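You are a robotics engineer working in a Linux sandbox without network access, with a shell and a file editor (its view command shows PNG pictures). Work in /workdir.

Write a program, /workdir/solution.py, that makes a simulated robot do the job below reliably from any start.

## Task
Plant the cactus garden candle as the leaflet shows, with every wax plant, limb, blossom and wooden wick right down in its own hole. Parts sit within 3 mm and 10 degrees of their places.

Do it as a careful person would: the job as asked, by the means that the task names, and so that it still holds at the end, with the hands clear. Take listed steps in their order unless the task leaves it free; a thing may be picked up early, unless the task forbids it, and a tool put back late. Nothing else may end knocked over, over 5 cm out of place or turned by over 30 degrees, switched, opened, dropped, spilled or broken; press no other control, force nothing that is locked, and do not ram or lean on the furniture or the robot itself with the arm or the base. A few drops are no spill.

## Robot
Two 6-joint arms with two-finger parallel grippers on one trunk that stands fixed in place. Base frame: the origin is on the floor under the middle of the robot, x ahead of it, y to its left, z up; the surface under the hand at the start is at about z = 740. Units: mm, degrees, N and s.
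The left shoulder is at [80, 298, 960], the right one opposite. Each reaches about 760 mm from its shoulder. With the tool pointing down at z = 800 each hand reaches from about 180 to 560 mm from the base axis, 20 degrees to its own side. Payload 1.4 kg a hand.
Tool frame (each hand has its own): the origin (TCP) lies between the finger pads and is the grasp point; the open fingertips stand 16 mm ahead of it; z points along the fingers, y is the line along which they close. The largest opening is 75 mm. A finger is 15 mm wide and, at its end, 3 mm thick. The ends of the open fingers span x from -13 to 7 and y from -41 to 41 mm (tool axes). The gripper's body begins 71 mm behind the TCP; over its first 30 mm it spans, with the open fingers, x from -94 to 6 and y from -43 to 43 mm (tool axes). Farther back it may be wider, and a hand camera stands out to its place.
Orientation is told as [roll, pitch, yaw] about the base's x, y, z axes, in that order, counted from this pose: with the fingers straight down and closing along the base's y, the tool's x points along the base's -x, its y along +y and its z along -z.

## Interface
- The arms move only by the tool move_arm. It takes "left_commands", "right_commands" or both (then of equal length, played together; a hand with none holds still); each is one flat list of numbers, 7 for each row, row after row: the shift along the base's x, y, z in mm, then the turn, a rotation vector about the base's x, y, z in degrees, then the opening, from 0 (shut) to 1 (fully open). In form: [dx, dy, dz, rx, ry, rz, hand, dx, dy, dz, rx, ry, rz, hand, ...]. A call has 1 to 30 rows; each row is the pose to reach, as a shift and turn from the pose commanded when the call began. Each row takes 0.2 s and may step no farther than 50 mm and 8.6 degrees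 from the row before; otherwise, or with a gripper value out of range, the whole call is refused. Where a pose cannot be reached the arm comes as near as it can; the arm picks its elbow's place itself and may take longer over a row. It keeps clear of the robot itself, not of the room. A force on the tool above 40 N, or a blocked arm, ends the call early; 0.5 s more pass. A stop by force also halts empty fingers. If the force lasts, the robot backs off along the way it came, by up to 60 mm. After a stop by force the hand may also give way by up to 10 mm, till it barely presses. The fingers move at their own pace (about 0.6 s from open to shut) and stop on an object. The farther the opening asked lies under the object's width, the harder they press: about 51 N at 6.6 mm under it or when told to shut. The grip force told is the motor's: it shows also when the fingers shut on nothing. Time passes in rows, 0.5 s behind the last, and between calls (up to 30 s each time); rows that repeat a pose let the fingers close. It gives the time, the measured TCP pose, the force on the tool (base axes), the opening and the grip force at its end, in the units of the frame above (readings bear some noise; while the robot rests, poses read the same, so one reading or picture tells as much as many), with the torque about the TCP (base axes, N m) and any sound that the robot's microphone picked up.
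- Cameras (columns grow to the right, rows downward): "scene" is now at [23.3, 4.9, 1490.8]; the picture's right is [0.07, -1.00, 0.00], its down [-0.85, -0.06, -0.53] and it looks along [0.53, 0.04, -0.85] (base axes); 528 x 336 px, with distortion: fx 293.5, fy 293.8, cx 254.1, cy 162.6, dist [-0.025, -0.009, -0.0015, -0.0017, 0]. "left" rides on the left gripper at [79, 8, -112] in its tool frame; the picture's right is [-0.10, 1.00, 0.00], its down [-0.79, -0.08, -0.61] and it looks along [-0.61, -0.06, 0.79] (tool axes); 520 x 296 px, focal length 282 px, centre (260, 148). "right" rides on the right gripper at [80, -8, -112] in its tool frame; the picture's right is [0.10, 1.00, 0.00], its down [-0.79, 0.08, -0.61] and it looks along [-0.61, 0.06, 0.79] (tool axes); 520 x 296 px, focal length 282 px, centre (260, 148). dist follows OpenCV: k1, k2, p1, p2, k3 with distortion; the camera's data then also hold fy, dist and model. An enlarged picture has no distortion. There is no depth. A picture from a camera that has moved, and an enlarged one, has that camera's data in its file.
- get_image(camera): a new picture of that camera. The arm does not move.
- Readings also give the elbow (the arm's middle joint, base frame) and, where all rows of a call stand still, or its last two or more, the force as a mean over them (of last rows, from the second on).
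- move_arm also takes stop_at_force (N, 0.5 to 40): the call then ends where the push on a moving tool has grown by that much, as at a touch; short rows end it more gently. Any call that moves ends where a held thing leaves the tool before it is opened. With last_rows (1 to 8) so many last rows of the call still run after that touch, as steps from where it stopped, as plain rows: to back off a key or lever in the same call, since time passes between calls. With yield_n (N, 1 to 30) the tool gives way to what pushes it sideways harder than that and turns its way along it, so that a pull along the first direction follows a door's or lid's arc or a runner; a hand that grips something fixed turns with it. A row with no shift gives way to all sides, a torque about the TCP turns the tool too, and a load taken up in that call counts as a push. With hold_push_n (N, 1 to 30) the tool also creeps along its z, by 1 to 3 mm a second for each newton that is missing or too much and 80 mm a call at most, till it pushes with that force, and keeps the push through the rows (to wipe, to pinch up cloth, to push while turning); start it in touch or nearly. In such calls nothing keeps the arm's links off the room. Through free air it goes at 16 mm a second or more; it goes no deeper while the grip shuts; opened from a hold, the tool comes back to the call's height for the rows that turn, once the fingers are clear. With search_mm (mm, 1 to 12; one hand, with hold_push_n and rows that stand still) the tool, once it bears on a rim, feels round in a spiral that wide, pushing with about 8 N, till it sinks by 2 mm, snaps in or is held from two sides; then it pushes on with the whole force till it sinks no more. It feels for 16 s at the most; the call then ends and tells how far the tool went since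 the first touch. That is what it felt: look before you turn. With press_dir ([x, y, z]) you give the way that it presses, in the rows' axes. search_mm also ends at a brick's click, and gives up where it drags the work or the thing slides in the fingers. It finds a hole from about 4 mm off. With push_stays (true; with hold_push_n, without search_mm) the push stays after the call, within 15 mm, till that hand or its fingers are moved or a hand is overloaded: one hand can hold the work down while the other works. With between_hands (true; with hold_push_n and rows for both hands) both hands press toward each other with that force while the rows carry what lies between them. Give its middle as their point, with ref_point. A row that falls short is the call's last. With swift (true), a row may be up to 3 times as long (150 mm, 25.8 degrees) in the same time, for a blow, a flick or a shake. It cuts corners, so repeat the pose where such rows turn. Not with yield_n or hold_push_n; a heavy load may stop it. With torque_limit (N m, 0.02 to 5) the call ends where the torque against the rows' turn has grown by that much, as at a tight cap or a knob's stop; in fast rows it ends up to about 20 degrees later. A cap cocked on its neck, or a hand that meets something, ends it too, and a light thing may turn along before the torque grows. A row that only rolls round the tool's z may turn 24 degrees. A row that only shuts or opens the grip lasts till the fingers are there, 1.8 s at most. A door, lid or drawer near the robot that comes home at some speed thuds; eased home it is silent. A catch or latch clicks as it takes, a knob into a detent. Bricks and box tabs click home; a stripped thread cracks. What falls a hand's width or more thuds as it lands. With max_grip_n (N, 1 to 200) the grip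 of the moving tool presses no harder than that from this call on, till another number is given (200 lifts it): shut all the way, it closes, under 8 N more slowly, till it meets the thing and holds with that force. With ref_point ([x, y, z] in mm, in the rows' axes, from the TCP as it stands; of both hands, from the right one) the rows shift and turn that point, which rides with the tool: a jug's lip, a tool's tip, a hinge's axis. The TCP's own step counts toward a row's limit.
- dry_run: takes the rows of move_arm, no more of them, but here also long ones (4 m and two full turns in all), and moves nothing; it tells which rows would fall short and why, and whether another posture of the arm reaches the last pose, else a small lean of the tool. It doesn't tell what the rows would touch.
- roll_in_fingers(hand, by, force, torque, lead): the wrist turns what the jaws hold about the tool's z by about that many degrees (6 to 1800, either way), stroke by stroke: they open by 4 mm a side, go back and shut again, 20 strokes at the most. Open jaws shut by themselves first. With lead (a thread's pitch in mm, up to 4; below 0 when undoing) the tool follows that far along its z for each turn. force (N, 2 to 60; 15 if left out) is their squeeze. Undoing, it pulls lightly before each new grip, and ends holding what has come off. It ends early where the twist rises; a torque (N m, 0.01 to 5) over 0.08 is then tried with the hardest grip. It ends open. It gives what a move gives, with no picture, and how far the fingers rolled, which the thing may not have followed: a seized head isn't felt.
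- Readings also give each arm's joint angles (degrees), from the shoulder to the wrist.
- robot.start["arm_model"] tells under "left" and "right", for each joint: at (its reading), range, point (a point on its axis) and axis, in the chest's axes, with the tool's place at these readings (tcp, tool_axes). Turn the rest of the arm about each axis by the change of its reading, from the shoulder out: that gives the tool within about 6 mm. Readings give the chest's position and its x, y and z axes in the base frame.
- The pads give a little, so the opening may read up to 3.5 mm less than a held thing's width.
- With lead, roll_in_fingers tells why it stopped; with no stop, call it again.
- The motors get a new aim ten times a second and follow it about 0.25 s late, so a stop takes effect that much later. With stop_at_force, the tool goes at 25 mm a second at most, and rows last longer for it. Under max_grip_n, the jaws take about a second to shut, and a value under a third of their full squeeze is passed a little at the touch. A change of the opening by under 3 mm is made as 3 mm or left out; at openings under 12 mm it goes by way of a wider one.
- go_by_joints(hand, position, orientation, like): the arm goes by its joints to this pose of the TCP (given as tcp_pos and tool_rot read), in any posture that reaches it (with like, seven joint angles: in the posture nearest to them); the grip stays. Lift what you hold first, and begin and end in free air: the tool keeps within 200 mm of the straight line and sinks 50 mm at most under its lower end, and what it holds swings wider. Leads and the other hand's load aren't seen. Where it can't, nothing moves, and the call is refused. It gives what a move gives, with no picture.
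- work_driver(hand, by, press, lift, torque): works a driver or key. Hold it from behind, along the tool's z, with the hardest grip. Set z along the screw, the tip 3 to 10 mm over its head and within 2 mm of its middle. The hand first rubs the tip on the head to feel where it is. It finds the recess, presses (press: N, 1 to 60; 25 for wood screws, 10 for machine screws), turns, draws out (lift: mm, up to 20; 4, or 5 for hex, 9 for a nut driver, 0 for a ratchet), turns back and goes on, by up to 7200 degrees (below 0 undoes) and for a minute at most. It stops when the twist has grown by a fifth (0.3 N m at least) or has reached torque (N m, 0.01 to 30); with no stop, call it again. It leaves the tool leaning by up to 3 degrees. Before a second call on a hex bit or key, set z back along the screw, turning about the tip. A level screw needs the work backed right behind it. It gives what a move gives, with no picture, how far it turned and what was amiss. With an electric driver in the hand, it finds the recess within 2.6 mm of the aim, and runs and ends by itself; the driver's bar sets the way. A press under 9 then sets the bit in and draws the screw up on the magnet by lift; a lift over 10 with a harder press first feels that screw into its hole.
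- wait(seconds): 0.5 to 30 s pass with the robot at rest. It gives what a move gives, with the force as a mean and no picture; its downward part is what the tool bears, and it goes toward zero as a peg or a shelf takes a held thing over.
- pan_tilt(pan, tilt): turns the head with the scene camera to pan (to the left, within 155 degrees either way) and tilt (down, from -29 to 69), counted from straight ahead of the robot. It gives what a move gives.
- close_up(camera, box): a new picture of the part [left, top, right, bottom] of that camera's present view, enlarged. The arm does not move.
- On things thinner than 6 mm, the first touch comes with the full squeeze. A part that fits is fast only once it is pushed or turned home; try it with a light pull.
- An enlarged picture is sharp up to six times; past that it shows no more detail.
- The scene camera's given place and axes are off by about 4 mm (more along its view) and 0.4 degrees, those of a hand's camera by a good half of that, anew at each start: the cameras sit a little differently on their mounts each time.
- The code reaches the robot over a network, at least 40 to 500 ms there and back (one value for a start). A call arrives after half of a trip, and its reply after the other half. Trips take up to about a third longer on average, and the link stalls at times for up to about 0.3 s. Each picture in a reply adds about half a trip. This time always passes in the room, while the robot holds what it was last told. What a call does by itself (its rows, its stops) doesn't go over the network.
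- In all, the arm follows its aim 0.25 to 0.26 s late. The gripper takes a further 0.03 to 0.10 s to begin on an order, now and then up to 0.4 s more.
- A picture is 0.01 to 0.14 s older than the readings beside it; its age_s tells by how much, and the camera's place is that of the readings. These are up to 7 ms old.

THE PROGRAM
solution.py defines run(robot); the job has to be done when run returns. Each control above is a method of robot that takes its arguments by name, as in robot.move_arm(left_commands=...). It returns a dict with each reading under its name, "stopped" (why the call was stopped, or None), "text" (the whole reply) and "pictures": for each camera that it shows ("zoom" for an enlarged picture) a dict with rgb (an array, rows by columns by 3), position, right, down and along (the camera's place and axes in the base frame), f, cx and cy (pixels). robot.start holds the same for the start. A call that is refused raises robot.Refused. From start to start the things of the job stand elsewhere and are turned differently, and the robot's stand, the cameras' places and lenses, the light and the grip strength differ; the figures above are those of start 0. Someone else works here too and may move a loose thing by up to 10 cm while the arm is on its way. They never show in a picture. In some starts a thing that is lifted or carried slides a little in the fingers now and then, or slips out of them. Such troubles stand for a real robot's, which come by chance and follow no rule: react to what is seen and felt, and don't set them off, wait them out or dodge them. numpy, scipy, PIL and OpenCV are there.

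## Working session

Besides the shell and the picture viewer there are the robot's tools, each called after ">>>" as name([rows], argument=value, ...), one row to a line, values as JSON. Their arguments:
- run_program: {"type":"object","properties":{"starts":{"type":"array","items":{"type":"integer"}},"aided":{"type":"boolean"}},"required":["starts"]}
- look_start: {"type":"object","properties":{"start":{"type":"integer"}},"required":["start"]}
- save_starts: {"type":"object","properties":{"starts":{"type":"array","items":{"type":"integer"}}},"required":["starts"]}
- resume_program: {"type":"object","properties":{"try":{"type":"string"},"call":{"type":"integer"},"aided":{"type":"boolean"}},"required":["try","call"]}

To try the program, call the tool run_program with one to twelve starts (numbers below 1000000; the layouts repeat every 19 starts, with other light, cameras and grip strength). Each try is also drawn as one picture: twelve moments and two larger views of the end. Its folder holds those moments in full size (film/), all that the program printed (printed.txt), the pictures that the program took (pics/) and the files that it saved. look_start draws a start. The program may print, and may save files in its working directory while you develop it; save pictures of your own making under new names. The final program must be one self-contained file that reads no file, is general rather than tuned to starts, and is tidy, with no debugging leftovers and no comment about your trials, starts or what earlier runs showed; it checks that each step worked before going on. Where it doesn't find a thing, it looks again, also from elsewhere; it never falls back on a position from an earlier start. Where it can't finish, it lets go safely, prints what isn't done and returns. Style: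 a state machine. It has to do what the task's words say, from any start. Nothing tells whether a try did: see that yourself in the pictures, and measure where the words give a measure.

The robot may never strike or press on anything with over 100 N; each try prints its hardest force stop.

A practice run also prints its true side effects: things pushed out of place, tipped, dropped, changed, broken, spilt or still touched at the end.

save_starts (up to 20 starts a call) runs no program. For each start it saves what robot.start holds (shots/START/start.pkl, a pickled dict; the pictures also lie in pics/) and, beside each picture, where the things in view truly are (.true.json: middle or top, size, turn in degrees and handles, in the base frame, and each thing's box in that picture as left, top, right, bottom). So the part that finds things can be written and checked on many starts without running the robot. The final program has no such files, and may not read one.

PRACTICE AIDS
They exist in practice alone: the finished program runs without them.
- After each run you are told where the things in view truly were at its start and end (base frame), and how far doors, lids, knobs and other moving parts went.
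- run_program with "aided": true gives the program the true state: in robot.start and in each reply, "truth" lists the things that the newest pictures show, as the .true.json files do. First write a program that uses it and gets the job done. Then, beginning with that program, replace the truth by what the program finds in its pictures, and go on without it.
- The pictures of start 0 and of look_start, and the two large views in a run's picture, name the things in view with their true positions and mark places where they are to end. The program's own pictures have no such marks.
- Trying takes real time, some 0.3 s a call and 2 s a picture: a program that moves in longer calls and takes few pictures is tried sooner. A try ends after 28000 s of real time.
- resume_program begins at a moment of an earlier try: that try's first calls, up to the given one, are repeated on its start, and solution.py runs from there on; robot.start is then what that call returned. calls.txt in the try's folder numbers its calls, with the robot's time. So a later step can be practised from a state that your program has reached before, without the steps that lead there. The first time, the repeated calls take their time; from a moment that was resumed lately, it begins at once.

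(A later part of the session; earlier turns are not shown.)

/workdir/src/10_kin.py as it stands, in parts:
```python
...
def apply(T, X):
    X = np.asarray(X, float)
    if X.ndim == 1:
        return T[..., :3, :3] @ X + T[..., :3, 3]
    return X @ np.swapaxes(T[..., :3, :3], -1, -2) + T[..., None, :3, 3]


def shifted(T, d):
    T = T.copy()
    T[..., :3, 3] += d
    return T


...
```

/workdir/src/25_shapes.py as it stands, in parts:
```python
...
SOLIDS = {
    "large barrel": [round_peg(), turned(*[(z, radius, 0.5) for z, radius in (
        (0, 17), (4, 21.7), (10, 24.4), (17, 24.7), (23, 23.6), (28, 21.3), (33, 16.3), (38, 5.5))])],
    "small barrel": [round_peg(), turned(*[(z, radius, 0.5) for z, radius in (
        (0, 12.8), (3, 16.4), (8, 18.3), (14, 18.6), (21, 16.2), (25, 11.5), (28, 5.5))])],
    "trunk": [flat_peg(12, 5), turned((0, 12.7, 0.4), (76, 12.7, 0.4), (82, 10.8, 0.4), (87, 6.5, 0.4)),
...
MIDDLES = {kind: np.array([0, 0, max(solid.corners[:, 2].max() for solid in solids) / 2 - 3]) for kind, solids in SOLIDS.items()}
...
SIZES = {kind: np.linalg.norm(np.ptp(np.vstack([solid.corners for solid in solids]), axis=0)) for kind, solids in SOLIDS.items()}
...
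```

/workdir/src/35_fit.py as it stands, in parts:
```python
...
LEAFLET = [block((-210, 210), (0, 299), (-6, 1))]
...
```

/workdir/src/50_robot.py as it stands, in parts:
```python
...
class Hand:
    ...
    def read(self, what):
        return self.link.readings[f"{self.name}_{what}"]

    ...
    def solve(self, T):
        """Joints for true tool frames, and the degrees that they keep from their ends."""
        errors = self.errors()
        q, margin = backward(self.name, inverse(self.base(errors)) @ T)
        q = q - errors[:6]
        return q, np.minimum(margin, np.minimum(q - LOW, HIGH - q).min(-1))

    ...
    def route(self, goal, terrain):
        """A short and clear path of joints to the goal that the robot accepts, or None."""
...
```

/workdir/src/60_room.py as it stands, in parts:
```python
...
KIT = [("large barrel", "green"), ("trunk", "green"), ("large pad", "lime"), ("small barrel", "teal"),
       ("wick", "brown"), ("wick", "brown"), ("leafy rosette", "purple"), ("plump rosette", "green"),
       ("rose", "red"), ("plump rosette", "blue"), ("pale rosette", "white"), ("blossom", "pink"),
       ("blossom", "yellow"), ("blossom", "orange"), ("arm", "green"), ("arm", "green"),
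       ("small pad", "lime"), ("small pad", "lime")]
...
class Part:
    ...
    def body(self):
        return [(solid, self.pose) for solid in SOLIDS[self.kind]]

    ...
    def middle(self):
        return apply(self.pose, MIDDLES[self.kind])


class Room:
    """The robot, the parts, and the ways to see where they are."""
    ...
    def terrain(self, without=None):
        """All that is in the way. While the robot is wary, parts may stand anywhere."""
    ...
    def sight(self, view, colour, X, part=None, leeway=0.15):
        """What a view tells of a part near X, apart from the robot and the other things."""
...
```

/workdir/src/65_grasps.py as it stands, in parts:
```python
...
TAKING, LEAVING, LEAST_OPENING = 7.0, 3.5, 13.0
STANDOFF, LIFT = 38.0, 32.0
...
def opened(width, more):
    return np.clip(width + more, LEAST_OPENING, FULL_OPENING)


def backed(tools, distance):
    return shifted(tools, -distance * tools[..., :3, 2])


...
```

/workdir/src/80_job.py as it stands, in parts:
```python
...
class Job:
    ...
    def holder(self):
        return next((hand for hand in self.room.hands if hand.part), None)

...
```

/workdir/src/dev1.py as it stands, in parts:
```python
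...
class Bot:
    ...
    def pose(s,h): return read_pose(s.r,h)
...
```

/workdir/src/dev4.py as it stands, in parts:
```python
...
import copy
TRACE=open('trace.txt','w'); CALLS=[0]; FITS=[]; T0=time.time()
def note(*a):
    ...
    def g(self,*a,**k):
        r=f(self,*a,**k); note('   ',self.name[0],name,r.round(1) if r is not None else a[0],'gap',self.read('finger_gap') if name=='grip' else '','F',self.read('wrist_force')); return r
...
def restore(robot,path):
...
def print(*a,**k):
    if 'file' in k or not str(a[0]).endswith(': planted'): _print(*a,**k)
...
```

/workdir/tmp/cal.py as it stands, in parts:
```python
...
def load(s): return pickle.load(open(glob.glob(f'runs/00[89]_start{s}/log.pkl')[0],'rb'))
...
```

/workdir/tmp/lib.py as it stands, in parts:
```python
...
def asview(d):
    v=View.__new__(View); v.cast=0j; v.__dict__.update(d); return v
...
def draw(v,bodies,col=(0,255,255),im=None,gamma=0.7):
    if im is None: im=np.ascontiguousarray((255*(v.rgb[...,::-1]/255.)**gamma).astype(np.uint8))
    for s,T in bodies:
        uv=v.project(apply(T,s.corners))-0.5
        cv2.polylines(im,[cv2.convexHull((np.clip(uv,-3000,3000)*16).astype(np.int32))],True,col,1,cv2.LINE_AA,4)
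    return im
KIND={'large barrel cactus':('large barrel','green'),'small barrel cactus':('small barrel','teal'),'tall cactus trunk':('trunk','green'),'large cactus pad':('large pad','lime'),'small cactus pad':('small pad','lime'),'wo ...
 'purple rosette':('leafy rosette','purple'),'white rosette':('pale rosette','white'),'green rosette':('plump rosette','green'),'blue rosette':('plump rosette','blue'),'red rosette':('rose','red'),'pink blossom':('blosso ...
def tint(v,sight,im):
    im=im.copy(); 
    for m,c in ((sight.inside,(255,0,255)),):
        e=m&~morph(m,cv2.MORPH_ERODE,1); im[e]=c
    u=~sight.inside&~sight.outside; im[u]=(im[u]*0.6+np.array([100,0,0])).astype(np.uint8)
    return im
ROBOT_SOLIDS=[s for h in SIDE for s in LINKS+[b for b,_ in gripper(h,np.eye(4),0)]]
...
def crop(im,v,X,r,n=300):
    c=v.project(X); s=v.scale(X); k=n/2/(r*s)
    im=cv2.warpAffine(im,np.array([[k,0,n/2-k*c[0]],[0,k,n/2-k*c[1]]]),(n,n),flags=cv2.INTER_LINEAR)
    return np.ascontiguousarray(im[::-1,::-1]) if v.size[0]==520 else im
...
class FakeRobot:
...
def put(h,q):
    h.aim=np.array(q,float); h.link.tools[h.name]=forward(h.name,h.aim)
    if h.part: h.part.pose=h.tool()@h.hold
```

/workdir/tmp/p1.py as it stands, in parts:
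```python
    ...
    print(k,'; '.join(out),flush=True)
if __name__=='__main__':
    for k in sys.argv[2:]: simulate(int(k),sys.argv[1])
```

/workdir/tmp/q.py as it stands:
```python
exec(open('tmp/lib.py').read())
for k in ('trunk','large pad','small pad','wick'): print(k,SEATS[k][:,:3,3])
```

>>> run_program(starts=[9,8])

```text
start 9: the program ran to its end; ended at 935 s after 597 calls; force stops 0; side effects: garden wick1 is still touched; picture: runs/027_start9/film.png
truly, at the start (base frame, mm): large barrel cactus middle [553.0, 180.0, 777.0], turned -90.0 degrees; tall cactus trunk middle [471.0, 376.0, 762.0], turned -56.0 degrees; small barrel cactus middle [589.0, 263.0, 767.0], turned 167.0 degrees; large cactus pad middle [553.0, -220.0, 785.0], turned 0.0 degrees; cactus arm middle [557.0, -250.0, 769.0], turned 167.0 degrees; cactus arm middle [338.0, -392.0, 769.0], turned -11.0 degrees; small cactus pad middle [458.0, 175.0, 774.0], turned -90.0 degrees; small cactus pad middle [458.0, 250.0, 774.0], turned -90.0 degrees; pink blossom middle [411.0, 339.0, 760.0], turned -137.0 degrees; yellow blossom middle [498.0, -195.0, 760.0], turned 97.0 degrees; orange blossom middle [505.0, -289.0, 760.0], turned -120.0 degrees; purple rosette middle [404.0, -264.0, 763.0], turned -72.0 degrees; green rosette middle [301.0, 10.0, 762.0], turned 122.0 degrees; red rosette middle [315.0, 148.0, 763.0], turned -92.0 degrees; blue rosette middle [339.0, 64.0, 762.0], turned -47.0 degrees; white rosette middle [401.0, -208.0, 762.0], turned -94.0 degrees
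truly, at the end (base frame, mm): large barrel cactus middle [539.0, 78.0, 797.0], turned -47.0 degrees; tall cactus trunk middle [543.0, -15.0, 822.0], turned -90.0 degrees; small barrel cactus middle [589.0, 263.0, 767.0], turned 167.0 degrees; large cactus pad middle [543.0, -114.0, 805.0], turned -88.0 degrees; cactus arm middle [338.0, -392.0, 769.0], turned -11.0 degrees; small cactus pad middle [458.0, 175.0, 774.0], turned -90.0 degrees; small cactus pad middle [458.0, 250.0, 774.0], turned -90.0 degrees; pink blossom middle [411.0, 339.0, 760.0], turned -137.0 degrees; orange blossom middle [505.0, -289.0, 760.0], turned -120.0 degrees; purple rosette middle [404.0, -264.0, 763.0], turned -72.0 degrees; green rosette middle [301.0, 10.0, 762.0], turned 122.0 degrees; red rosette middle [315.0, 148.0, 763.0], turned -92.0 degrees; blue rosette middle [339.0, 64.0, 762.0], turned -47.0 degrees; white rosette middle [406.0, -151.0, 762.0], turned 66.0 degrees; wooden wick middle [514.0, 36.0, 817.0], turned -93.0 degrees; concrete trough middle [513.0, -20.0, 767.0], turned -90.0 degrees
green trunk hand_over the right arm has no clear way @ 329
lime large pad insert its peg has missed the hole @ 430
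lime large pad insert it has not gone into its hole @ 464
lime large pad insert its peg has missed the hole @ 492
brown wick insert it has not gone into its hole @ 576
brown wick insert its peg has missed the hole @ 596
planted 3 missing ['brown wick', 'brown wick', 'teal small barrel', 'purple leafy rosette', 'green plump rosette', 'red rose', 'blue plump rosette', 'white pale rosette', 'green arm', 'green arm', 'lime small pad', 'lime small pad', 'yellow blossom', 'pink blossom', 'orange blossom'] real 809 cpu 106

start 8: the program ran to its end; ended at 769 s after 563 calls; force stops 0; side effects: garden wick1 is still touched; picture: runs/027_start8/film.png
truly, at the start (base frame, mm): large barrel cactus middle [693.0, 172.0, 763.0], turned 164.0 degrees; tall cactus trunk middle [363.0, 71.0, 762.0], turned 35.0 degrees; small barrel cactus middle [564.0, 207.0, 767.0], turned 12.0 degrees; large cactus pad middle [603.0, -220.0, 785.0], turned 0.0 degrees; cactus arm middle [593.0, -256.0, 769.0], turned 38.0 degrees; cactus arm middle [437.0, -416.0, 769.0], turned 116.0 degrees; small cactus pad middle [508.0, 175.0, 774.0], turned -90.0 degrees; small cactus pad middle [508.0, 250.0, 774.0], turned -90.0 degrees; pink blossom middle [473.0, 345.0, 760.0], turned 103.0 degrees; yellow blossom middle [450.0, -234.0, 760.0], turned -122.0 degrees; orange blossom middle [452.0, -286.0, 760.0], turned 171.0 degrees; purple rosette middle [649.0, -369.0, 763.0], turned -153.0 degrees; green rosette middle [634.0, 233.0, 760.0], turned -106.0 degrees; red rosette middle [443.0, 203.0, 763.0], turned 77.0 degrees; blue rosette middle [357.0, 236.0, 762.0], turned 30.0 degrees; white rosette middle [485.0, -413.0, 762.0], turned 11.0 degrees
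truly, at the end (base frame, mm): large barrel cactus middle [589.0, 78.0, 797.0], turned -66.0 degrees; tall cactus trunk middle [375.0, 48.0, 762.0], turned -20.0 degrees; small barrel cactus middle [564.0, 207.0, 767.0], turned 12.0 degrees; large cactus pad middle [593.0, -114.0, 805.0], turned -88.0 degrees; cactus arm middle [593.0, -256.0, 769.0], turned 38.0 degrees; cactus arm middle [437.0, -416.0, 769.0], turned 116.0 degrees; small cactus pad middle [508.0, 175.0, 774.0], turned -90.0 degrees; small cactus pad middle [508.0, 250.0, 774.0], turned -90.0 degrees; yellow blossom middle [450.0, -234.0, 760.0], turned -122.0 degrees; orange blossom middle [452.0, -286.0, 760.0], turned 171.0 degrees; purple rosette middle [649.0, -369.0, 763.0], turned -153.0 degrees; green rosette middle [634.0, 233.0, 760.0], turned -106.0 degrees; red rosette middle [443.0, 203.0, 763.0], turned 77.0 degrees; blue rosette middle [357.0, 236.0, 762.0], turned 30.0 degrees; white rosette middle [485.0, -413.0, 762.0], turned 11.0 degrees; wooden wick middle [565.0, 36.0, 819.0], turned -94.0 degrees
green large barrel insert it has not gone into its hole @ 308
green trunk hand_over the right arm did not get through: stopped in row 12 (right hand): the held thing left the tool; the commanded pose is now the measured one @ 362
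brown wick insert its peg has missed the hole @ 514
brown wick insert its peg has missed the hole @ 532
brown wick insert its peg has missed the hole @ 547
brown wick insert its peg has missed the hole @ 562
planted 2 missing ['green trunk', 'brown wick', 'brown wick', 'teal small barrel', 'purple leafy rosette', 'green plump rosette', 'red rose', 'blue plump rosette', 'white pale rosette', 'green arm', 'green arm', 'lime small pad', 'lime small pad', 'yellow blossom', 'pink blossom', 'orange blossom'] real 725 cpu 95
```

```bash
cd /workdir; cut -c1-210 runs/027_start9/trace.txt
```

```text
get_ready @0 t0 cpu0 
take_stock @90 t110 cpu4 
choose @259 t341 cpu54 
pick @259 t341 cpu55 green large barrel left cost 0.0 lean 16 w 50 at [ 40. 200. 763.] tilt 1
    l creep [-1.3  0.9 -0. ] gap  F [-0.9, -0.9, 0.5]
   refit#0 green large barrel True agree 0.55 clash 0.02 spill 0.00 moved [-0.2  0.6 -0. ] [ 1.8  1.  -2.7] l(0.4)[-0.1 -0.2] r(1.0)[0.3 1.6] s(1.0)[-0.  -0.2]
    l creep [-0.6 -0.2 -1.2] gap  F [-1.2, 0.8, 0.9]
    closed left 45.8 15.3
check_hold @270 t369 cpu56 
   refit#1 green large barrel True agree 0.26 clash 0.00 spill 0.00 moved [3.8 1.  1.6] [  0.9 -10.7   1. ] l(2.0)[-1.4 -4.1] r(1.0)[-3.4  3.3] s(1.0)[-0.2  3.6]
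plan_on @274 t369 cpu56 
line_up @274 t369 cpu56 cost 0.3 lean 5 to [ 26.  98. 783.]
    l creep [1.8 0.1 6.3] gap  F [0.9, 0.5, -0.5]
   refit#2 green large barrel True agree 0.42 clash 0.00 spill 0.02 moved [-2.1 -2.   2.6] [-6.9  5.   6.5] l(0.4)[-0.3  0. ] r(0.4)[0.2 0. ] s(1.0)[0.1 0.3] r(0.4)[ 0.2 -0.4]
insert @289 t395 cpu58 
    l creep [ 1.3 -0.6  1.7] gap  F [-2.1, 0.4, 0.2]
    l creep [0.1 0.4 3.2] gap  F [1.0, -1.2, 0.0]
    l creep [-0.1 -0.5 -0.5] gap  F [0.6, 1.0, 0.0]
    l creep_on [ 0.5 -0.6 -2.6] gap  F [0.9, 0.1, 0.8]
    l creep_on [ 0.8 -0.7 -1.4] gap  F [7.1, -3.2, 1.0]
   refit#3 green large barrel True agree 0.37 clash 0.00 spill 0.01 moved [-0.  -0.5 -0.7] [-0.8 -0.1  2.7] l(0.4)[-0.1  0.1] r(0.4)[-0.2 -0.3] s(1.0)[ 0.3 -0.3]
release @298 t410 cpu58 
   refit#4 green large barrel True agree 0.83 clash 0.00 spill 0.00 moved [ 0.7 -0.3  0.1] [-0.4 -1.1 -0.1] l(0.4)[0.  0.1] r(0.4)[0.  0.2] s(1.0)[0.1 0.4]
take_stock @304 t417 cpu59 
choose @312 t433 cpu60 
pick @312 t433 cpu69 green trunk left cost 6.1 lean 0 w 25 at [-10. 418. 762.] tilt 90
    l creep [1.  0.8 3.2] gap  F [-5.0, -1.1, -0.2]
   refit#5 green trunk True agree 0.83 clash 0.00 spill 0.00 moved [ 0.3  0.2 -0.1] [5.5 4.3 1.1] l(2.0)[1.8 1.4] s(1.0)[ 0.8 -0.4]
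    l creep [-0.2 -0.  -0.9] gap  F [2.5, -0.6, 0.6]
    closed left 24.5 14.6
check_hold @323 t465 cpu69 
   refit#6 green trunk True agree 0.78 clash 0.00 spill 0.00 moved [-0.8 -0.5 -0.2] [5.8 5.  1.1] l(2.0)[0.3 0.3] s(1.0)[0.2 0.1]
plan_on @326 t465 cpu69 
hand_over @326 t465 cpu70 cost 4.8 w 25
   TROUBLE the right arm has no clear way
recover @329 t474 cpu78 
check_hold @330 t484 cpu78 
   refit#7 green trunk True agree 0.79 clash 0.00 spill 0.00 moved [-0.8 -0.   0.4] [ 7.6  2.6 -1.2] l(0.4)[0. 0.] s(1.0)[0.2 0.2]
plan_on @334 t484 cpu79 
hand_over @334 t484 cpu80 cost 5.1 w 25
    r creep [-0.2  0.5  1.5] gap  F [0.2, -0.3, 0.1]
   refit#8 green trunk True agree 0.62 clash 0.00 spill 0.00 moved [-1.2  0.2  0.2] [ 0.5 -0.4  0.6] l(2.0)[-0.5  1. ] r(2.0)[-0.5  1.9] s(1.0)[ 1.1 -0.1]
    r creep [ 0.1 -0.6  0.8] gap  F [-0.3, -1.0, 2.6]
    closed right 25.1 15.3
check_hold @348 t512 cpu80 
   refit#9 green trunk True agree 0.51 clash 0.00 spill 0.00 moved [-1.1  1.   0. ] [ 0.5 -0.2  0.4] l(2.0)[-0.8 -0.4] r(2.0)[-0.4  0.6] s(1.0)[ 1.6 -0.3]
plan_on @353 t512 cpu81 
line_up @353 t512 cpu81 cost 0.2 lean 30 to [ 30.   5. 783.]
    r creep [2.3 1.2 5.4] gap  F [-7.3, -4.3, -0.9]
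   refit#10 green trunk True agree 0.53 clash 0.00 spill 0.00 moved [0.9 0.9 0.5] [ 0.3 -0.9 -0.2] l(0.4)[0.3 0.3] r(0.4)[0.3 0. ] s(1.0)[ 0.4 -0.1] l(0.4)[-0.1 -0.1]
insert @369 t540 cpu83 
    r creep [ 1.4 -0.3  1.8] gap  F [0.1, -0.3, -0.3]
    r creep [0.8 0.7 1.4] gap  F [0.5, -0.5, -1.8]
    r creep [-0.8  0.3 -1. ] gap  F [5.4, 2.1, 0.4]
    r creep [0.3 1.2 0.8] gap  F [-1.9, -0.8, -1.0]
    r creep [-0.4 -0.9  1.1] gap  F [-1.0, 0.0, -0.6]
    r creep [-1.5 -1.1 -3.1] gap  F [-0.3, 0.3, 0.7]
    r creep_on [-0.1 -0.8  1.7] gap  F [4.9, 1.7, -1.0]
    r creep_on [-0.3 -0.4 -1.3] gap  F [4.0, 2.2, 2.2]
   refit#11 green trunk True agree 0.51 clash 0.00 spill 0.00 moved [-0.4  0.7  0.3] [ 0.4 -0.1  0.8] l(0.4)[-0.3  0.2] r(0.4)[-0.   0.2]
release @381 t564 cpu83 
   refit#12 green trunk True agree 0.83 clash 0.00 spill 0.00 moved [0.5 1.6 0.1] [ 0.9 -0.1  0.1] l(0.4)[-0.   0.4] r(0.4)[-0.  -0.1]
take_stock @386 t571 cpu83 
choose @395 t586 cpu85 
pick @395 t586 cpu85 lime large pad right cost 1.1 lean 14 w 48 at [  40. -201.  763.] tilt 1
    r creep [ 1.2 -0.4  4.2] gap  F [-3.4, 0.0, 0.1]
   refit#13 lime large pad True agree 0.62 clash 0.00 spill 0.00 moved [ 0.1  0.2 -0.3] [ 0.5 -0.2  1.6] r(0.4)[ 0. -0.] s(1.0)[ 0.6 -0.3]
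    r creep [ 0.5 -1.4 -0.6] gap  F [-4.9, -1.2, 0.2]
    r creep [ 0.1 -0.4  0.2] gap  F [-8.5, -2.4, 0.4]
    closed right 46.9 11.7
check_hold @406 t612 cpu86 
   refit#14 lime large pad True agree 0.65 clash 0.00 spill 0.00 moved [-0.5  1.4  1.4] [2.1 0.4 0.7] r(0.4)[0. 0.]
plan_on @408 t612 cpu86 
line_up @408 t612 cpu86 cost 0.1 lean 15 to [ 30. -94. 783.]
    r creep [0.5 0.3 0.6] gap  F [-0.6, -0.2, -0.3]
   refit#15 lime large pad True agree 0.53 clash 0.00 spill 0.00 moved [0.8 1.  1.8] [-0.5 -2.6 -3.7] l(0.4)[ 0.2 -0.2] r(2.0)[-0.1 -0. ] s(1.0)[ 0.5 -0.3] l(0.5)[-0.   0.2]
insert @424 t634 cpu87 
    r creep [ 0.7 -0.3 -0.2] gap  F [-1.4, -1.1, 0.0]
    r creep [-1.6 -1.2 -3.5] gap  F [4.8, 1.3, 0.3]
    r creep [ 0.6 -0.6  3.2] gap  F [2.0, 0.6, 1.3]
    r creep [-0.4  0.2 -1.4] gap  F [-2.0, -1.5, 0.4]
    r creep [-0.   0.8 -2.1] gap  F [1.9, 0.3, 0.5]
    r creep_on [ 0.7  0.1 -4.5] gap  F [0.4, 0.3, 2.7]
   TROUBLE its peg has missed the hole
recover @430 t653 cpu87 
check_hold @431 t655 cpu87 
   refit#16 lime large pad True agree 0.53 clash 0.00 spill 0.01 moved [ 0.1 -0.2  1.1] [-0.6 -0.9 -0.2] l(0.5)[-0.1 -0. ] r(0.4)[0.1 0. ] s(1.0)[ 0.3 -0.3]
plan_on @435 t655 cpu88 
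line_up @435 t655 cpu88 cost 0.1 lean 12 to [ 30. -94. 783.]
    r creep [1.2 0.5 2.9] gap  F [2.0, 0.5, -0.6]
   refit#17 lime large pad True agree 0.61 clash 0.00 spill 0.00 moved [0.1 0.1 0.2] [0.8 0.5 0.2] l(0.4)[-0.1 -0. ] r(0.4)[-0.1  0. ] s(1.0)[ 0.3 -0. ] l(2.0)[-0.4  1. ]
insert @452 t680 cpu89 
    r creep [ 0.7  0.9 -0.1] gap  F [0.9, 0.0, 0.1]
    r creep [-0.7 -0.7 -2. ] gap  F [-1.4, -1.1, 0.4]
    r creep [ 0.4 -0.3  3.6] gap  F [2.3, 0.6, 0.2]
    r creep [ 0.4 -0.2 -0.4] gap  F [6.8, 2.8, 0.0]
    r creep_on [ 0.6  0.3 -2.7] gap  F [-0.4, 0.0, 1.4]
    r creep_on [ 0.7  0.2 -7.2] gap  F [1.7, 0.6, 3.1]
    r creep_on [ 0.8  0.1 -7.1] gap  F [-0.7, -0.3, 2.3]
    r creep_on [ 0.9 -0.  -7.1] gap  F [-0.1, 0.3, 2.2]
   refit#18 lime large pad True agree 0.63 clash 0.00 spill 0.00 moved [0.8 0.1 0.4] [ 0.1 -0.6  1.4] l(2.0)[0.1 1. ] r(0.4)[-0.1 -0.1] s(1.0)[-0.6 -0.1]
   TROUBLE it has not gone into its hole
recover @464 t703 cpu90 
check_hold @465 t708 cpu90 
   refit#19 lime large pad True agree 0.65 clash 0.00 spill 0.00 moved [-0.2  0.6 -0.5] [0.3 0.8 0.3] l(2.0)[ 0.1 -0.3] r(2.0)[-0.4  0.1] s(1.0)[-0.1  0.2]
plan_on @469 t708 cpu90 
line_up @469 t708 cpu90 cost 0.1 lean 12 to [ 30. -94. 783.]
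    r creep [-0.4  1.1  0.1] gap  F [-0.7, -1.2, 0.4]
   refit#20 lime large pad True agree 0.58 clash 0.00 spill 0.00 moved [-0.6  1.2  0.5] [ 0.  -0.3 -1.1] l(0.4)[-0. -0.] r(2.0)[-1.  0.] s(1.0)[ 0.2 -0.2] l(2.0)[-0.2  0.5]
insert @485 t734 cpu91 
    r creep [-0.9 -0.1 -1.6] gap  F [-1.3, -0.5, -0.6]
    r creep [0.8 0.1 1.2] gap  F [-2.4, 0.0, -1.2]
    r creep [0.3 0.7 0.6] gap  F [2.0, 1.4, 0.3]
    r creep [ 0.7 -0.6  2.4] gap  F [5.2, 1.7, 0.5]
    r creep [ 0.3  0.9 -1.4] gap  F [-7.3, -2.1, -1.5]
    r creep [ 1.  -0.7 -1.3] gap  F [-1.5, -0.4, -1.2]
    r creep_on [-0.4 -1.3 -4.9] gap  F [-4.3, -2.6, 1.2]
   TROUBLE its peg has missed the hole
recover @492 t756 cpu91 
check_hold @493 t759 cpu92 
   refit#21 lime large pad True agree 0.65 clash 0.00 spill 0.00 moved [ 1.5 -0.2  1.2] [ 0.2 -1.7  1.8] l(2.0)[0.1 0.3] r(0.4)[-0. -0.] s(1.0)[ 0.5 -0. ]
plan_on @497 t759 cpu92 
line_up @497 t759 cpu92 cost 0.2 lean 12 to [ 30. -94. 783.]
    r creep [0.5 0.8 2.3] gap  F [-5.8, -3.0, -1.6]
   refit#22 lime large pad True agree 0.62 clash 0.00 spill 0.00 moved [ 2.2 -0.6  0.2] [ 0.2 -1.7  0.8] l(0.4)[-0.3  0.1] r(2.0)[ 0.6 -0.1] l(0.4)[0.  0.1] s(1.0)[ 0.2 -0.2]
insert @514 t790 cpu101 
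    r creep [ 1.8 -0.7  1.2] gap  F [0.3, -0.7, 0.3]
    r creep [-0.5 -0.7 -1.3] gap  F [-1.2, 0.9, 0.6]
    r creep [-0.9 -0.4  1.1] gap  F [1.1, 0.7, 0.4]
    r creep [0.9 0.6 0.1] gap  F [-6.1, -2.5, -1.9]
    r creep [ 0.4  0.2 -0.8] gap  F [-6.4, -2.8, -0.4]
    r creep [0.1 0.1 1.5] gap  F [-1.1, -0.5, -1.0]
    r creep_on [-0.1  0.4 -0.1] gap  F [1.2, -0.2, -0.4]
    r creep_on [-0.1  0.6 -0.9] gap  F [-0.4, 0.1, 0.2]
   refit#23 lime large pad True agree 0.57 clash 0.00 spill 0.00 moved [1.  0.4 0.5] [-0.2  0.8  1.3] l(0.4)[0.  0.1] r(2.0)[-0.5 -1.2] s(1.0)[0.3 1. ]
release @526 t814 cpu101 
   refit#24 lime large pad True agree 0.91 clash 0.00 spill 0.00 moved [ 0.2  0.1 -0.3] [-0.   0.3  1.7] l(0.4)[-0.1  0.4] r(0.4)[-0.1 -0.6] s(1.0)[0.1 0.6]
take_stock @533 t821 cpu102 
choose @541 t837 cpu103 
pick @541 t837 cpu104 brown wick right cost 1.0 lean 37 w 12 at [-150. -275.  763.] tilt 1
    r creep [-0.4  0.1  0.9] gap  F [-2.4, -0.4, 1.4]
   refit#25 brown wick True agree 0.83 clash 0.00 spill 0.00 moved [0.7 0.2 0.3] [-0.2  0.7  0.5] r(0.4)[0.  0.1]
    r creep [0.6 0.5 0.1] gap  F [-1.9, 0.3, 2.0]
    closed right 11.2 22.1
check_hold @550 t860 cpu104 
   refit#26 brown wick True agree 0.50 clash 0.00 spill 0.00 moved [ 0.   0.3 -0. ] [ 0.5 -0.7  0.5] r(0.4)[0. 0.]
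plan_on @552 t860 cpu104 
line_up @552 t860 cpu104 cost 0.2 lean 38 to [  2.  55. 783.]
    r creep [1.2 1.1 3. ] gap  F [-0.6, -0.5, 0.9]
   refit#27 brown wick True agree 0.41 clash 0.00 spill 0.00 moved [-1.9  0.3  0.7] [ 0.5 -1.3  2.8] l(0.4)[-0.  0.] r(0.4)[ 0.1 -0. ] l(0.4)[-0.  0.]
insert @563 t873 cpu105 
    r creep [-0.3  0.7 -0. ] gap  F [2.0, 1.5, 0.6]
    r creep [-0.2 -0.8 -0.7] gap  F [-0.7, 0.7, 0.1]
    r creep [ 0.9 -0.1  0.7] gap  F [-0.7, -0.5, 0.1]
    r creep [0.1 1.3 1. ] gap  F [2.5, 3.8, 0.7]
    r creep [-0.3 -0.7 -0.6] gap  F [-2.2, -2.1, 0.1]
    r creep [-0.3  0.   0.3] gap  F [-1.5, -1.4, 0.5]
    r creep_on [-0.2 -0.2 -1.5] gap  F [0.0, -0.3, 0.7]
    r creep_on [-0.1 -0.2 -5.9] gap  F [-0.6, -1.1, 1.9]
    r creep_on [-0.  -0.3 -5.7] gap  F [-1.2, -1.4, 1.9]
    r creep_on [-0.  -0.4 -5.6] gap  F [-0.7, -1.4, 1.1]
   refit#28 brown wick True agree 0.30 clash 0.00 spill 0.00 moved [ 0.3  0.1 -0.1] [ 0.2 -0.3  0.3] l(0.4)[ 0. -0.] r(0.4)[0. 0.]
   TROUBLE it has not gone into its hole
recover @576 t903 cpu105 
check_hold @577 t907 cpu105 
   refit#29 brown wick True agree 0.38 clash 0.00 spill 0.00 moved [ 0.2 -0.2  0.1] [-0.3 -0.5 -0.7] l(0.4)[-0. -0.] r(0.4)[-0.  0.]
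plan_on @581 t907 cpu106 
line_up @581 t907 cpu106 cost 0.3 lean 36 to [  2.  55. 783.]
    r creep [1.2 1.  4. ] gap  F [4.1, 3.7, 0.5]
   refit#30 brown wick True agree 0.50 clash 0.00 spill 0.00 moved [-0.5 -0.   0.3] [-0.4  0.   0.4] l(0.4)[ 0. -0.] r(0.4)[ 0. -0.] l(0.4)[0.  0.1]
insert @592 t918 cpu106 
    r creep [ 1.5  0.1 -0.1] gap  F [0.2, 0.8, -0.4]
    r creep [0.1 0.4 0.7] gap  F [0.0, 0.6, -0.3]
    r creep [-0.6 -0.3 -0.6] gap  F [-0.7, -1.3, 1.2]
    r creep_on [-0.4 -0.5 -3.7] gap  F [-0.1, 0.4, 1.4]
   TROUBLE its peg has missed the hole
recover @596 t932 cpu106 
```

```bash
cd /workdir; cut -c1-210 runs/027_start8/trace.txt | grep -v "creep \[" | sed -n 4,62p
```

```text
pick @248 t289 cpu53 green large barrel left cost 6.2 lean 42 w 50 at [131. 193. 778.] tilt 175
   refit#0 green large barrel True agree 0.68 clash 0.05 spill 0.00 moved [-0.9 -1.   0.1] [ 2.2 -7.   2.7] l(2.0)[-1.3  1. ] r(1.1)[1.1 0.3]
    closed left 45.6 13.9
check_hold @258 t311 cpu54 
   refit#1 green large barrel True agree 0.45 clash 0.01 spill 0.00 moved [ 1.5 -3.9  3. ] [ 5.6 -1.4 -0.4] l(2.0)[ 1.5 -0.1] r(1.1)[1.7 0.3]
plan_on @261 t311 cpu54 
hand_over @261 t311 cpu55 cost 4.5 w 50
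   refit#2 green large barrel True agree 0.39 clash 0.01 spill 0.00 moved [-1.5 -0.1  0.4] [-4.6 -1.7 -0.3] l(0.4)[-0.1 -0.3] r(0.4)[ 0.  -0.3]
    closed right 45.6 14.1
check_hold @276 t343 cpu56 
   refit#3 green large barrel True agree 0.46 clash 0.00 spill 0.01 moved [-1.3 -0.5 -1.1] [-2.1 -4.8  5.5] l(0.4)[ 0.4 -0.2] r(0.4)[ 0.  -0.1] s(1.0)[-0.7 -0.5]
plan_on @282 t343 cpu56 
line_up @282 t343 cpu57 cost 0.0 lean 53 to [ 26.  98. 783.]
   refit#4 green large barrel True agree 0.37 clash 0.01 spill 0.00 moved [ 1.6 -0.3 -0.2] [-4.4 -5.1  2.8] l(2.0)[-0.6  0.7] r(0.4)[-0.   0.2] l(0.4)[ 0.1 -0.2]
insert @297 t372 cpu59 
    r creep_on [-1.4 -0.5 -3.2] gap  F [4.6, 3.2, -0.8]
    r creep_on [-1.  -1.1 -6.9] gap  F [-2.8, -1.5, 3.1]
    r creep_on [-1.1 -1.3 -7. ] gap  F [-1.3, -0.6, 2.0]
    r creep_on [-1.2 -1.2 -6.8] gap  F [-1.5, -0.2, 2.7]
   refit#5 green large barrel True agree 0.39 clash 0.00 spill 0.00 moved [-1.  -0.7 -0.7] [-2.9  5.5  1.5] l(0.4)[-0.  -0.1] r(2.0)[-0.5 -0.2]
   TROUBLE it has not gone into its hole
recover @308 t393 cpu59 
check_hold @309 t396 cpu59 
   refit#6 green large barrel True agree 0.45 clash 0.03 spill 0.00 moved [ 2.9 -0.3  0.6] [ 3.4 -7.4 -1.7] l(0.4)[-0.2 -0.3] r(2.0)[1.6 0.5]
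plan_on @312 t396 cpu59 
line_up @312 t396 cpu59 cost 0.6 lean 48 to [ 26.  98. 783.]
   refit#7 green large barrel True agree 0.45 clash 0.00 spill 0.01 moved [-0.5 -0.3 -0.4] [-1.8  1.7  0.9] l(0.4)[ 0.1 -0.1] r(0.4)[0. 0.] l(0.4)[-0.3 -0.1]
insert @325 t411 cpu61 
    r creep_on [-0.4 -0.7  0. ] gap  F [-2.0, -0.5, 0.8]
    r creep_on [-0.2 -1.3 -1.5] gap  F [4.2, 1.3, 0.2]
   refit#8 green large barrel True agree 0.33 clash 0.00 spill 0.00 moved [-0.9 -0.  -1.1] [-2.2  2.7  1.2] l(0.4)[ 0. -0.] r(0.4)[0. 0.]
release @334 t426 cpu61 
   refit#9 green large barrel True agree 0.87 clash 0.00 spill 0.00 moved [2.4 0.7 0.1] [ 0.7 -8.3  1. ] l(0.4)[0.2 0. ] r(0.4)[-0.2  0.1]
take_stock @339 t432 cpu61 
choose @348 t445 cpu63 
pick @348 t445 cpu71 green trunk right cost 6.3 lean 1 w 25 at [-222.  123.  762.] tilt 91
   refit#10 green trunk True agree 0.88 clash 0.00 spill 0.00 moved [ 0.9  1.4 -2.3] [-6.5  4.  -0.5] r(0.4)[-0.1  0. ]
    closed right 24.4 13.5
check_hold @357 t476 cpu72 
   refit#11 green trunk True agree 0.75 clash 0.00 spill 0.00 moved [ 0.6 -1.   1.1] [-8.7  4.5 -0.4] r(0.4)[0.1 0. ]
plan_on @360 t476 cpu72 
hand_over @360 t476 cpu73 cost 4.8 w 25
   !! t: 482.0 | left_tcp_pos: [203.2, 365.8, 1044.9] | left_tool_rot: [-0.3, -35.0, 25.3] | left_wrist_force: [0.5, -1.0, 0.4] | left_torque: [0.01, -0.04, 0.03] | left_finger_gap: 74.4 | left_gripper_force: 0
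   TROUBLE the right arm did not get through: stopped in row 12 (right hand): the held thing left the tool; the commanded pose is now the measured one
recover @362 t482 cpu73 
take_stock @363 t484 cpu73 
choose @388 t505 cpu78 
pick @388 t505 cpu81 lime large pad right cost 10.2 lean 38 w 14 at [  40. -201.  763.] tilt 2
   refit#12 lime large pad True agree 0.73 clash 0.00 spill 0.00 moved [ 1.3  0.4 -0.7] [ 0.9 -0.3  0.4] l(4.3)[ 0.3 -3.9] r(0.4)[ 0.3 -0.2] s(1.0)[ 1.4 -0.7]
    closed right 14.0 14.4
check_hold @400 t536 cpu82 
   refit#13 lime large pad True agree 0.58 clash 0.01 spill 0.00 moved [ 1.5 -1.   0.2] [-0.1  0.6  1.1] l(4.3)[-0.1  0.6] r(2.0)[1.2 0.7] s(1.0)[0.4 0.2]
plan_on @404 t536 cpu82 
hand_over @404 t536 cpu84 cost 9.7 w 14
   refit#14 lime large pad True agree 0.38 clash 0.00 spill 0.00 moved [ 1.  -0.8  0.4] [ 0.1 -5.1  0.3] l(0.4)[ 0.1 -0. ] r(0.4)[ 0.1 -0.1] s(1.0)[ 0.5 -1.3]
    closed left 13.2 14.2
check_hold @421 t573 cpu85 
   refit#15 lime large pad True agree 0.41 clash 0.00 spill 0.00 moved [ 0.9  0.7 -0.7] [-0.6  0.6 -0.4] l(0.4)[-0.3  0.2] r(0.4)[0.3 0.2] s(1.0)[-0.3 -0.4]
plan_on @426 t573 cpu85 
```

View /workdir/runs/027_start8/film.png

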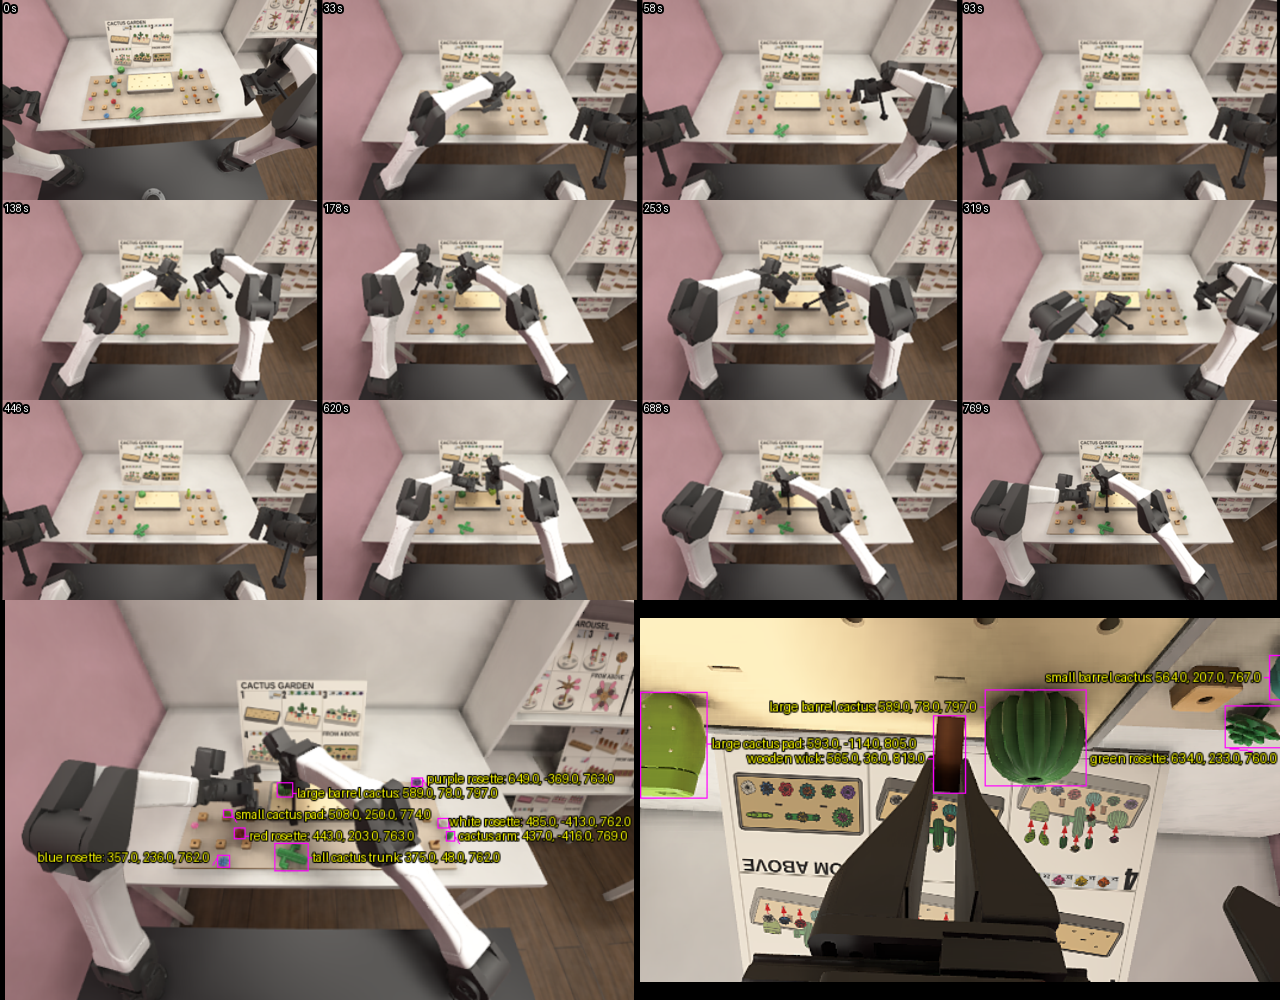

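```bash
cd /workdir; cat > tmp/f.py <<'EOF'
exec(open('tmp/lib.py').read())
def loadfit(run,k):
    F=pickle.load(open(f'runs/{run}/fits/{k:03d}.pkl','rb')); V=[]
    for d in F['views']:
        d=dict(d); d['rgb']=cv2.imdecode(d['rgb'],1); v=asview(d); v.robot=list(zip(ROBOT_SOLIDS,v.robot_poses)); V.append(v)
    r=Room.__new__(Room); r.parts=[Part(*e) for e in KIT]; r.hands=[]; r.leaflet=[(LEAFLET[0],F['leaflet'])]
    for p,e in zip(r.parts,F['parts']): p.pose=e[2]
    return F,V,r,r.parts[F['part']]
def show(run,k,n=300,extra=None,rad=None):
    F,V,r,p=loadfit(run,k); ims=[]
    for v,s in zip(V,F['shifts']):
        X=apply(F['after'],MIDDLES[p.kind]); sight=r.sight(v,p.colour,p.middle(),p)
        im=draw(v,[]); im=tint(v,sight,im) if TINT else im
        v.pose=shifted(v.pose,-v.pose[:3,:2]@s)
        im=draw(v,[(s_,F['after']) for s_ in SOLIDS[p.kind]],(0,255,255),im)
        im=crop(im,v,X,rad or SIZES[p.kind]/2+6,n); cv2.putText(im,'%d %s'%(k,str(v.hand)[0]),(3,14),0,0.5,(0,0,255),1); ims.append(im)
    return ims
TINT=True
if __name__=='__main__':
    ims=[]
    for a in sys.argv[2:]:
        if a=='-': TINT=False
        else: ims+=show(sys.argv[1],int(a))
    c=min(len(ims),4); ims+=[np.zeros_like(ims[0])]*(-len(ims)%c)
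    cv2.imwrite('tmp/o.png',np.vstack([np.hstack(ims[i:i+c]) for i in range(0,len(ims),c)]))
EOF
python3 tmp/f.py 027_start8 10 11 4 5 8 9
```

```text
(no output)
```

View /workdir/tmp/o.png

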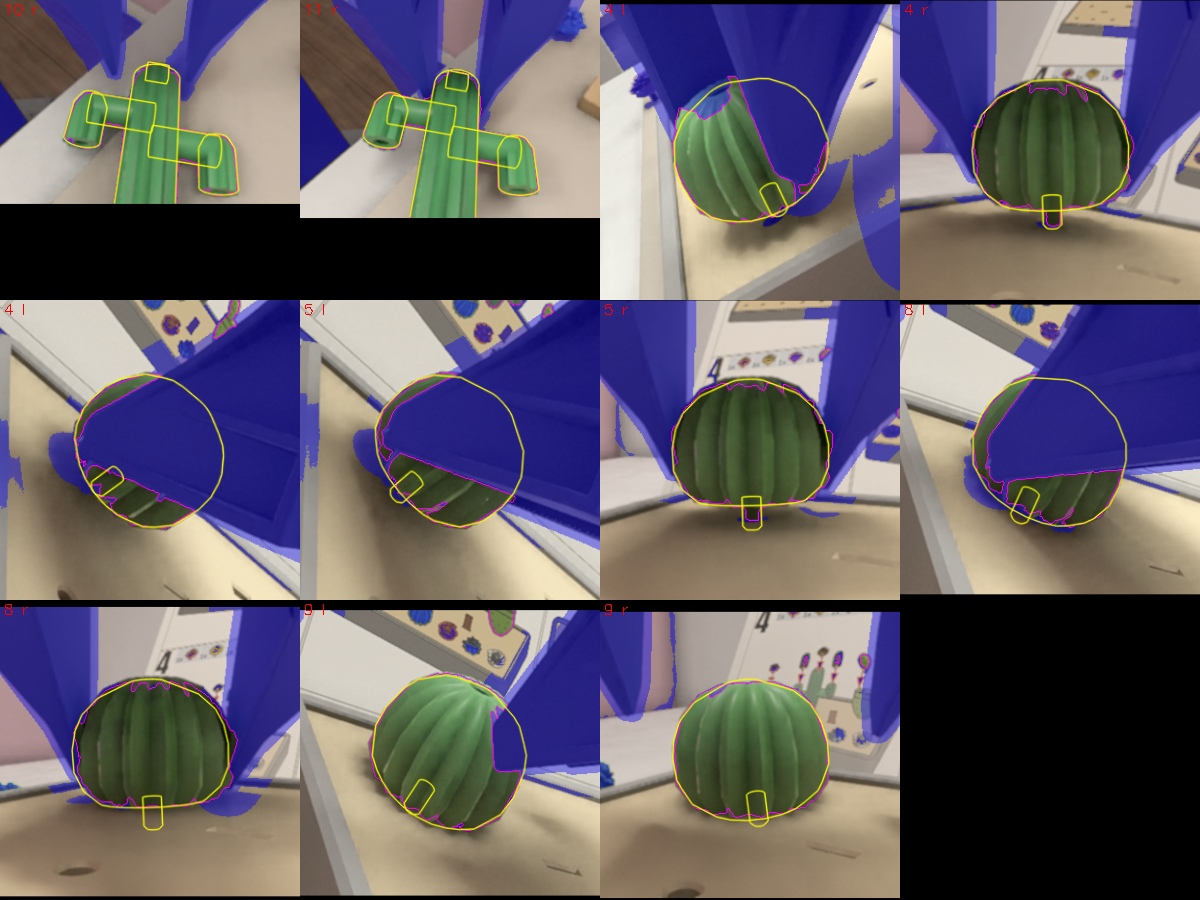

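```bash
cd /workdir; cat > tmp/cp.py <<'EOF'
import os,sys
os.chdir('/workdir'); exec(open('tmp/lib.py').read())
_k=KIND
exec(open('src/dev3.py').read()); exec(open('src/dev4.py').read().replace("open('trace.txt','w')","sys.stdout"))
def load(run,n):
    job,name=restore(FakeRobot(),f'runs/{run}/cp/{n}.pkl'); return job,job.room,name
EOF
cat > tmp/q.py <<'EOF'
exec(open('tmp/cp.py').read())
job,room,name=load('027_start9',326); w=job.way; g=job.holder(); t=g.other
put(g,w.meeting); t.opening=opened(w.next_width,TAKING)
q,m=t.solve(backed(job.part.pose@w.next_grasp,STANDOFF)); print(q,m,w.meeting,job.part.pose)
ter=room.terrain()
print(t.room(q[None],ter),t.room(q[None],ter,0,t.opening,[]),t.room(q[None],ter,0,t.opening,g.body()[:3]),t.room(q[None],ter,0,t.opening,g.body()[3:]),t.room(q[None],ter,0,t.opening,job.part.body()))
print(t.route(q,ter))
EOF
python3 tmp/q.py; ls runs/027_start9/*.pkl
```

```text
[ 68.69  11.91 151.18 -60.1  -25.88 -72.24] 23.244323279057454 [-20.58  25.94  91.35  55.53 -31.76 -36.76] [[   0.29    0.13   -0.95 -134.83]
 [  -0.85    0.5    -0.19   88.19]
 [   0.45    0.86    0.26  921.94]
 [   0.      0.      0.      1.  ]]
[2] [2] [2] [2] [2]
Nonels: cannot access 'runs/027_start9/*.pkl': No such file or directory
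```

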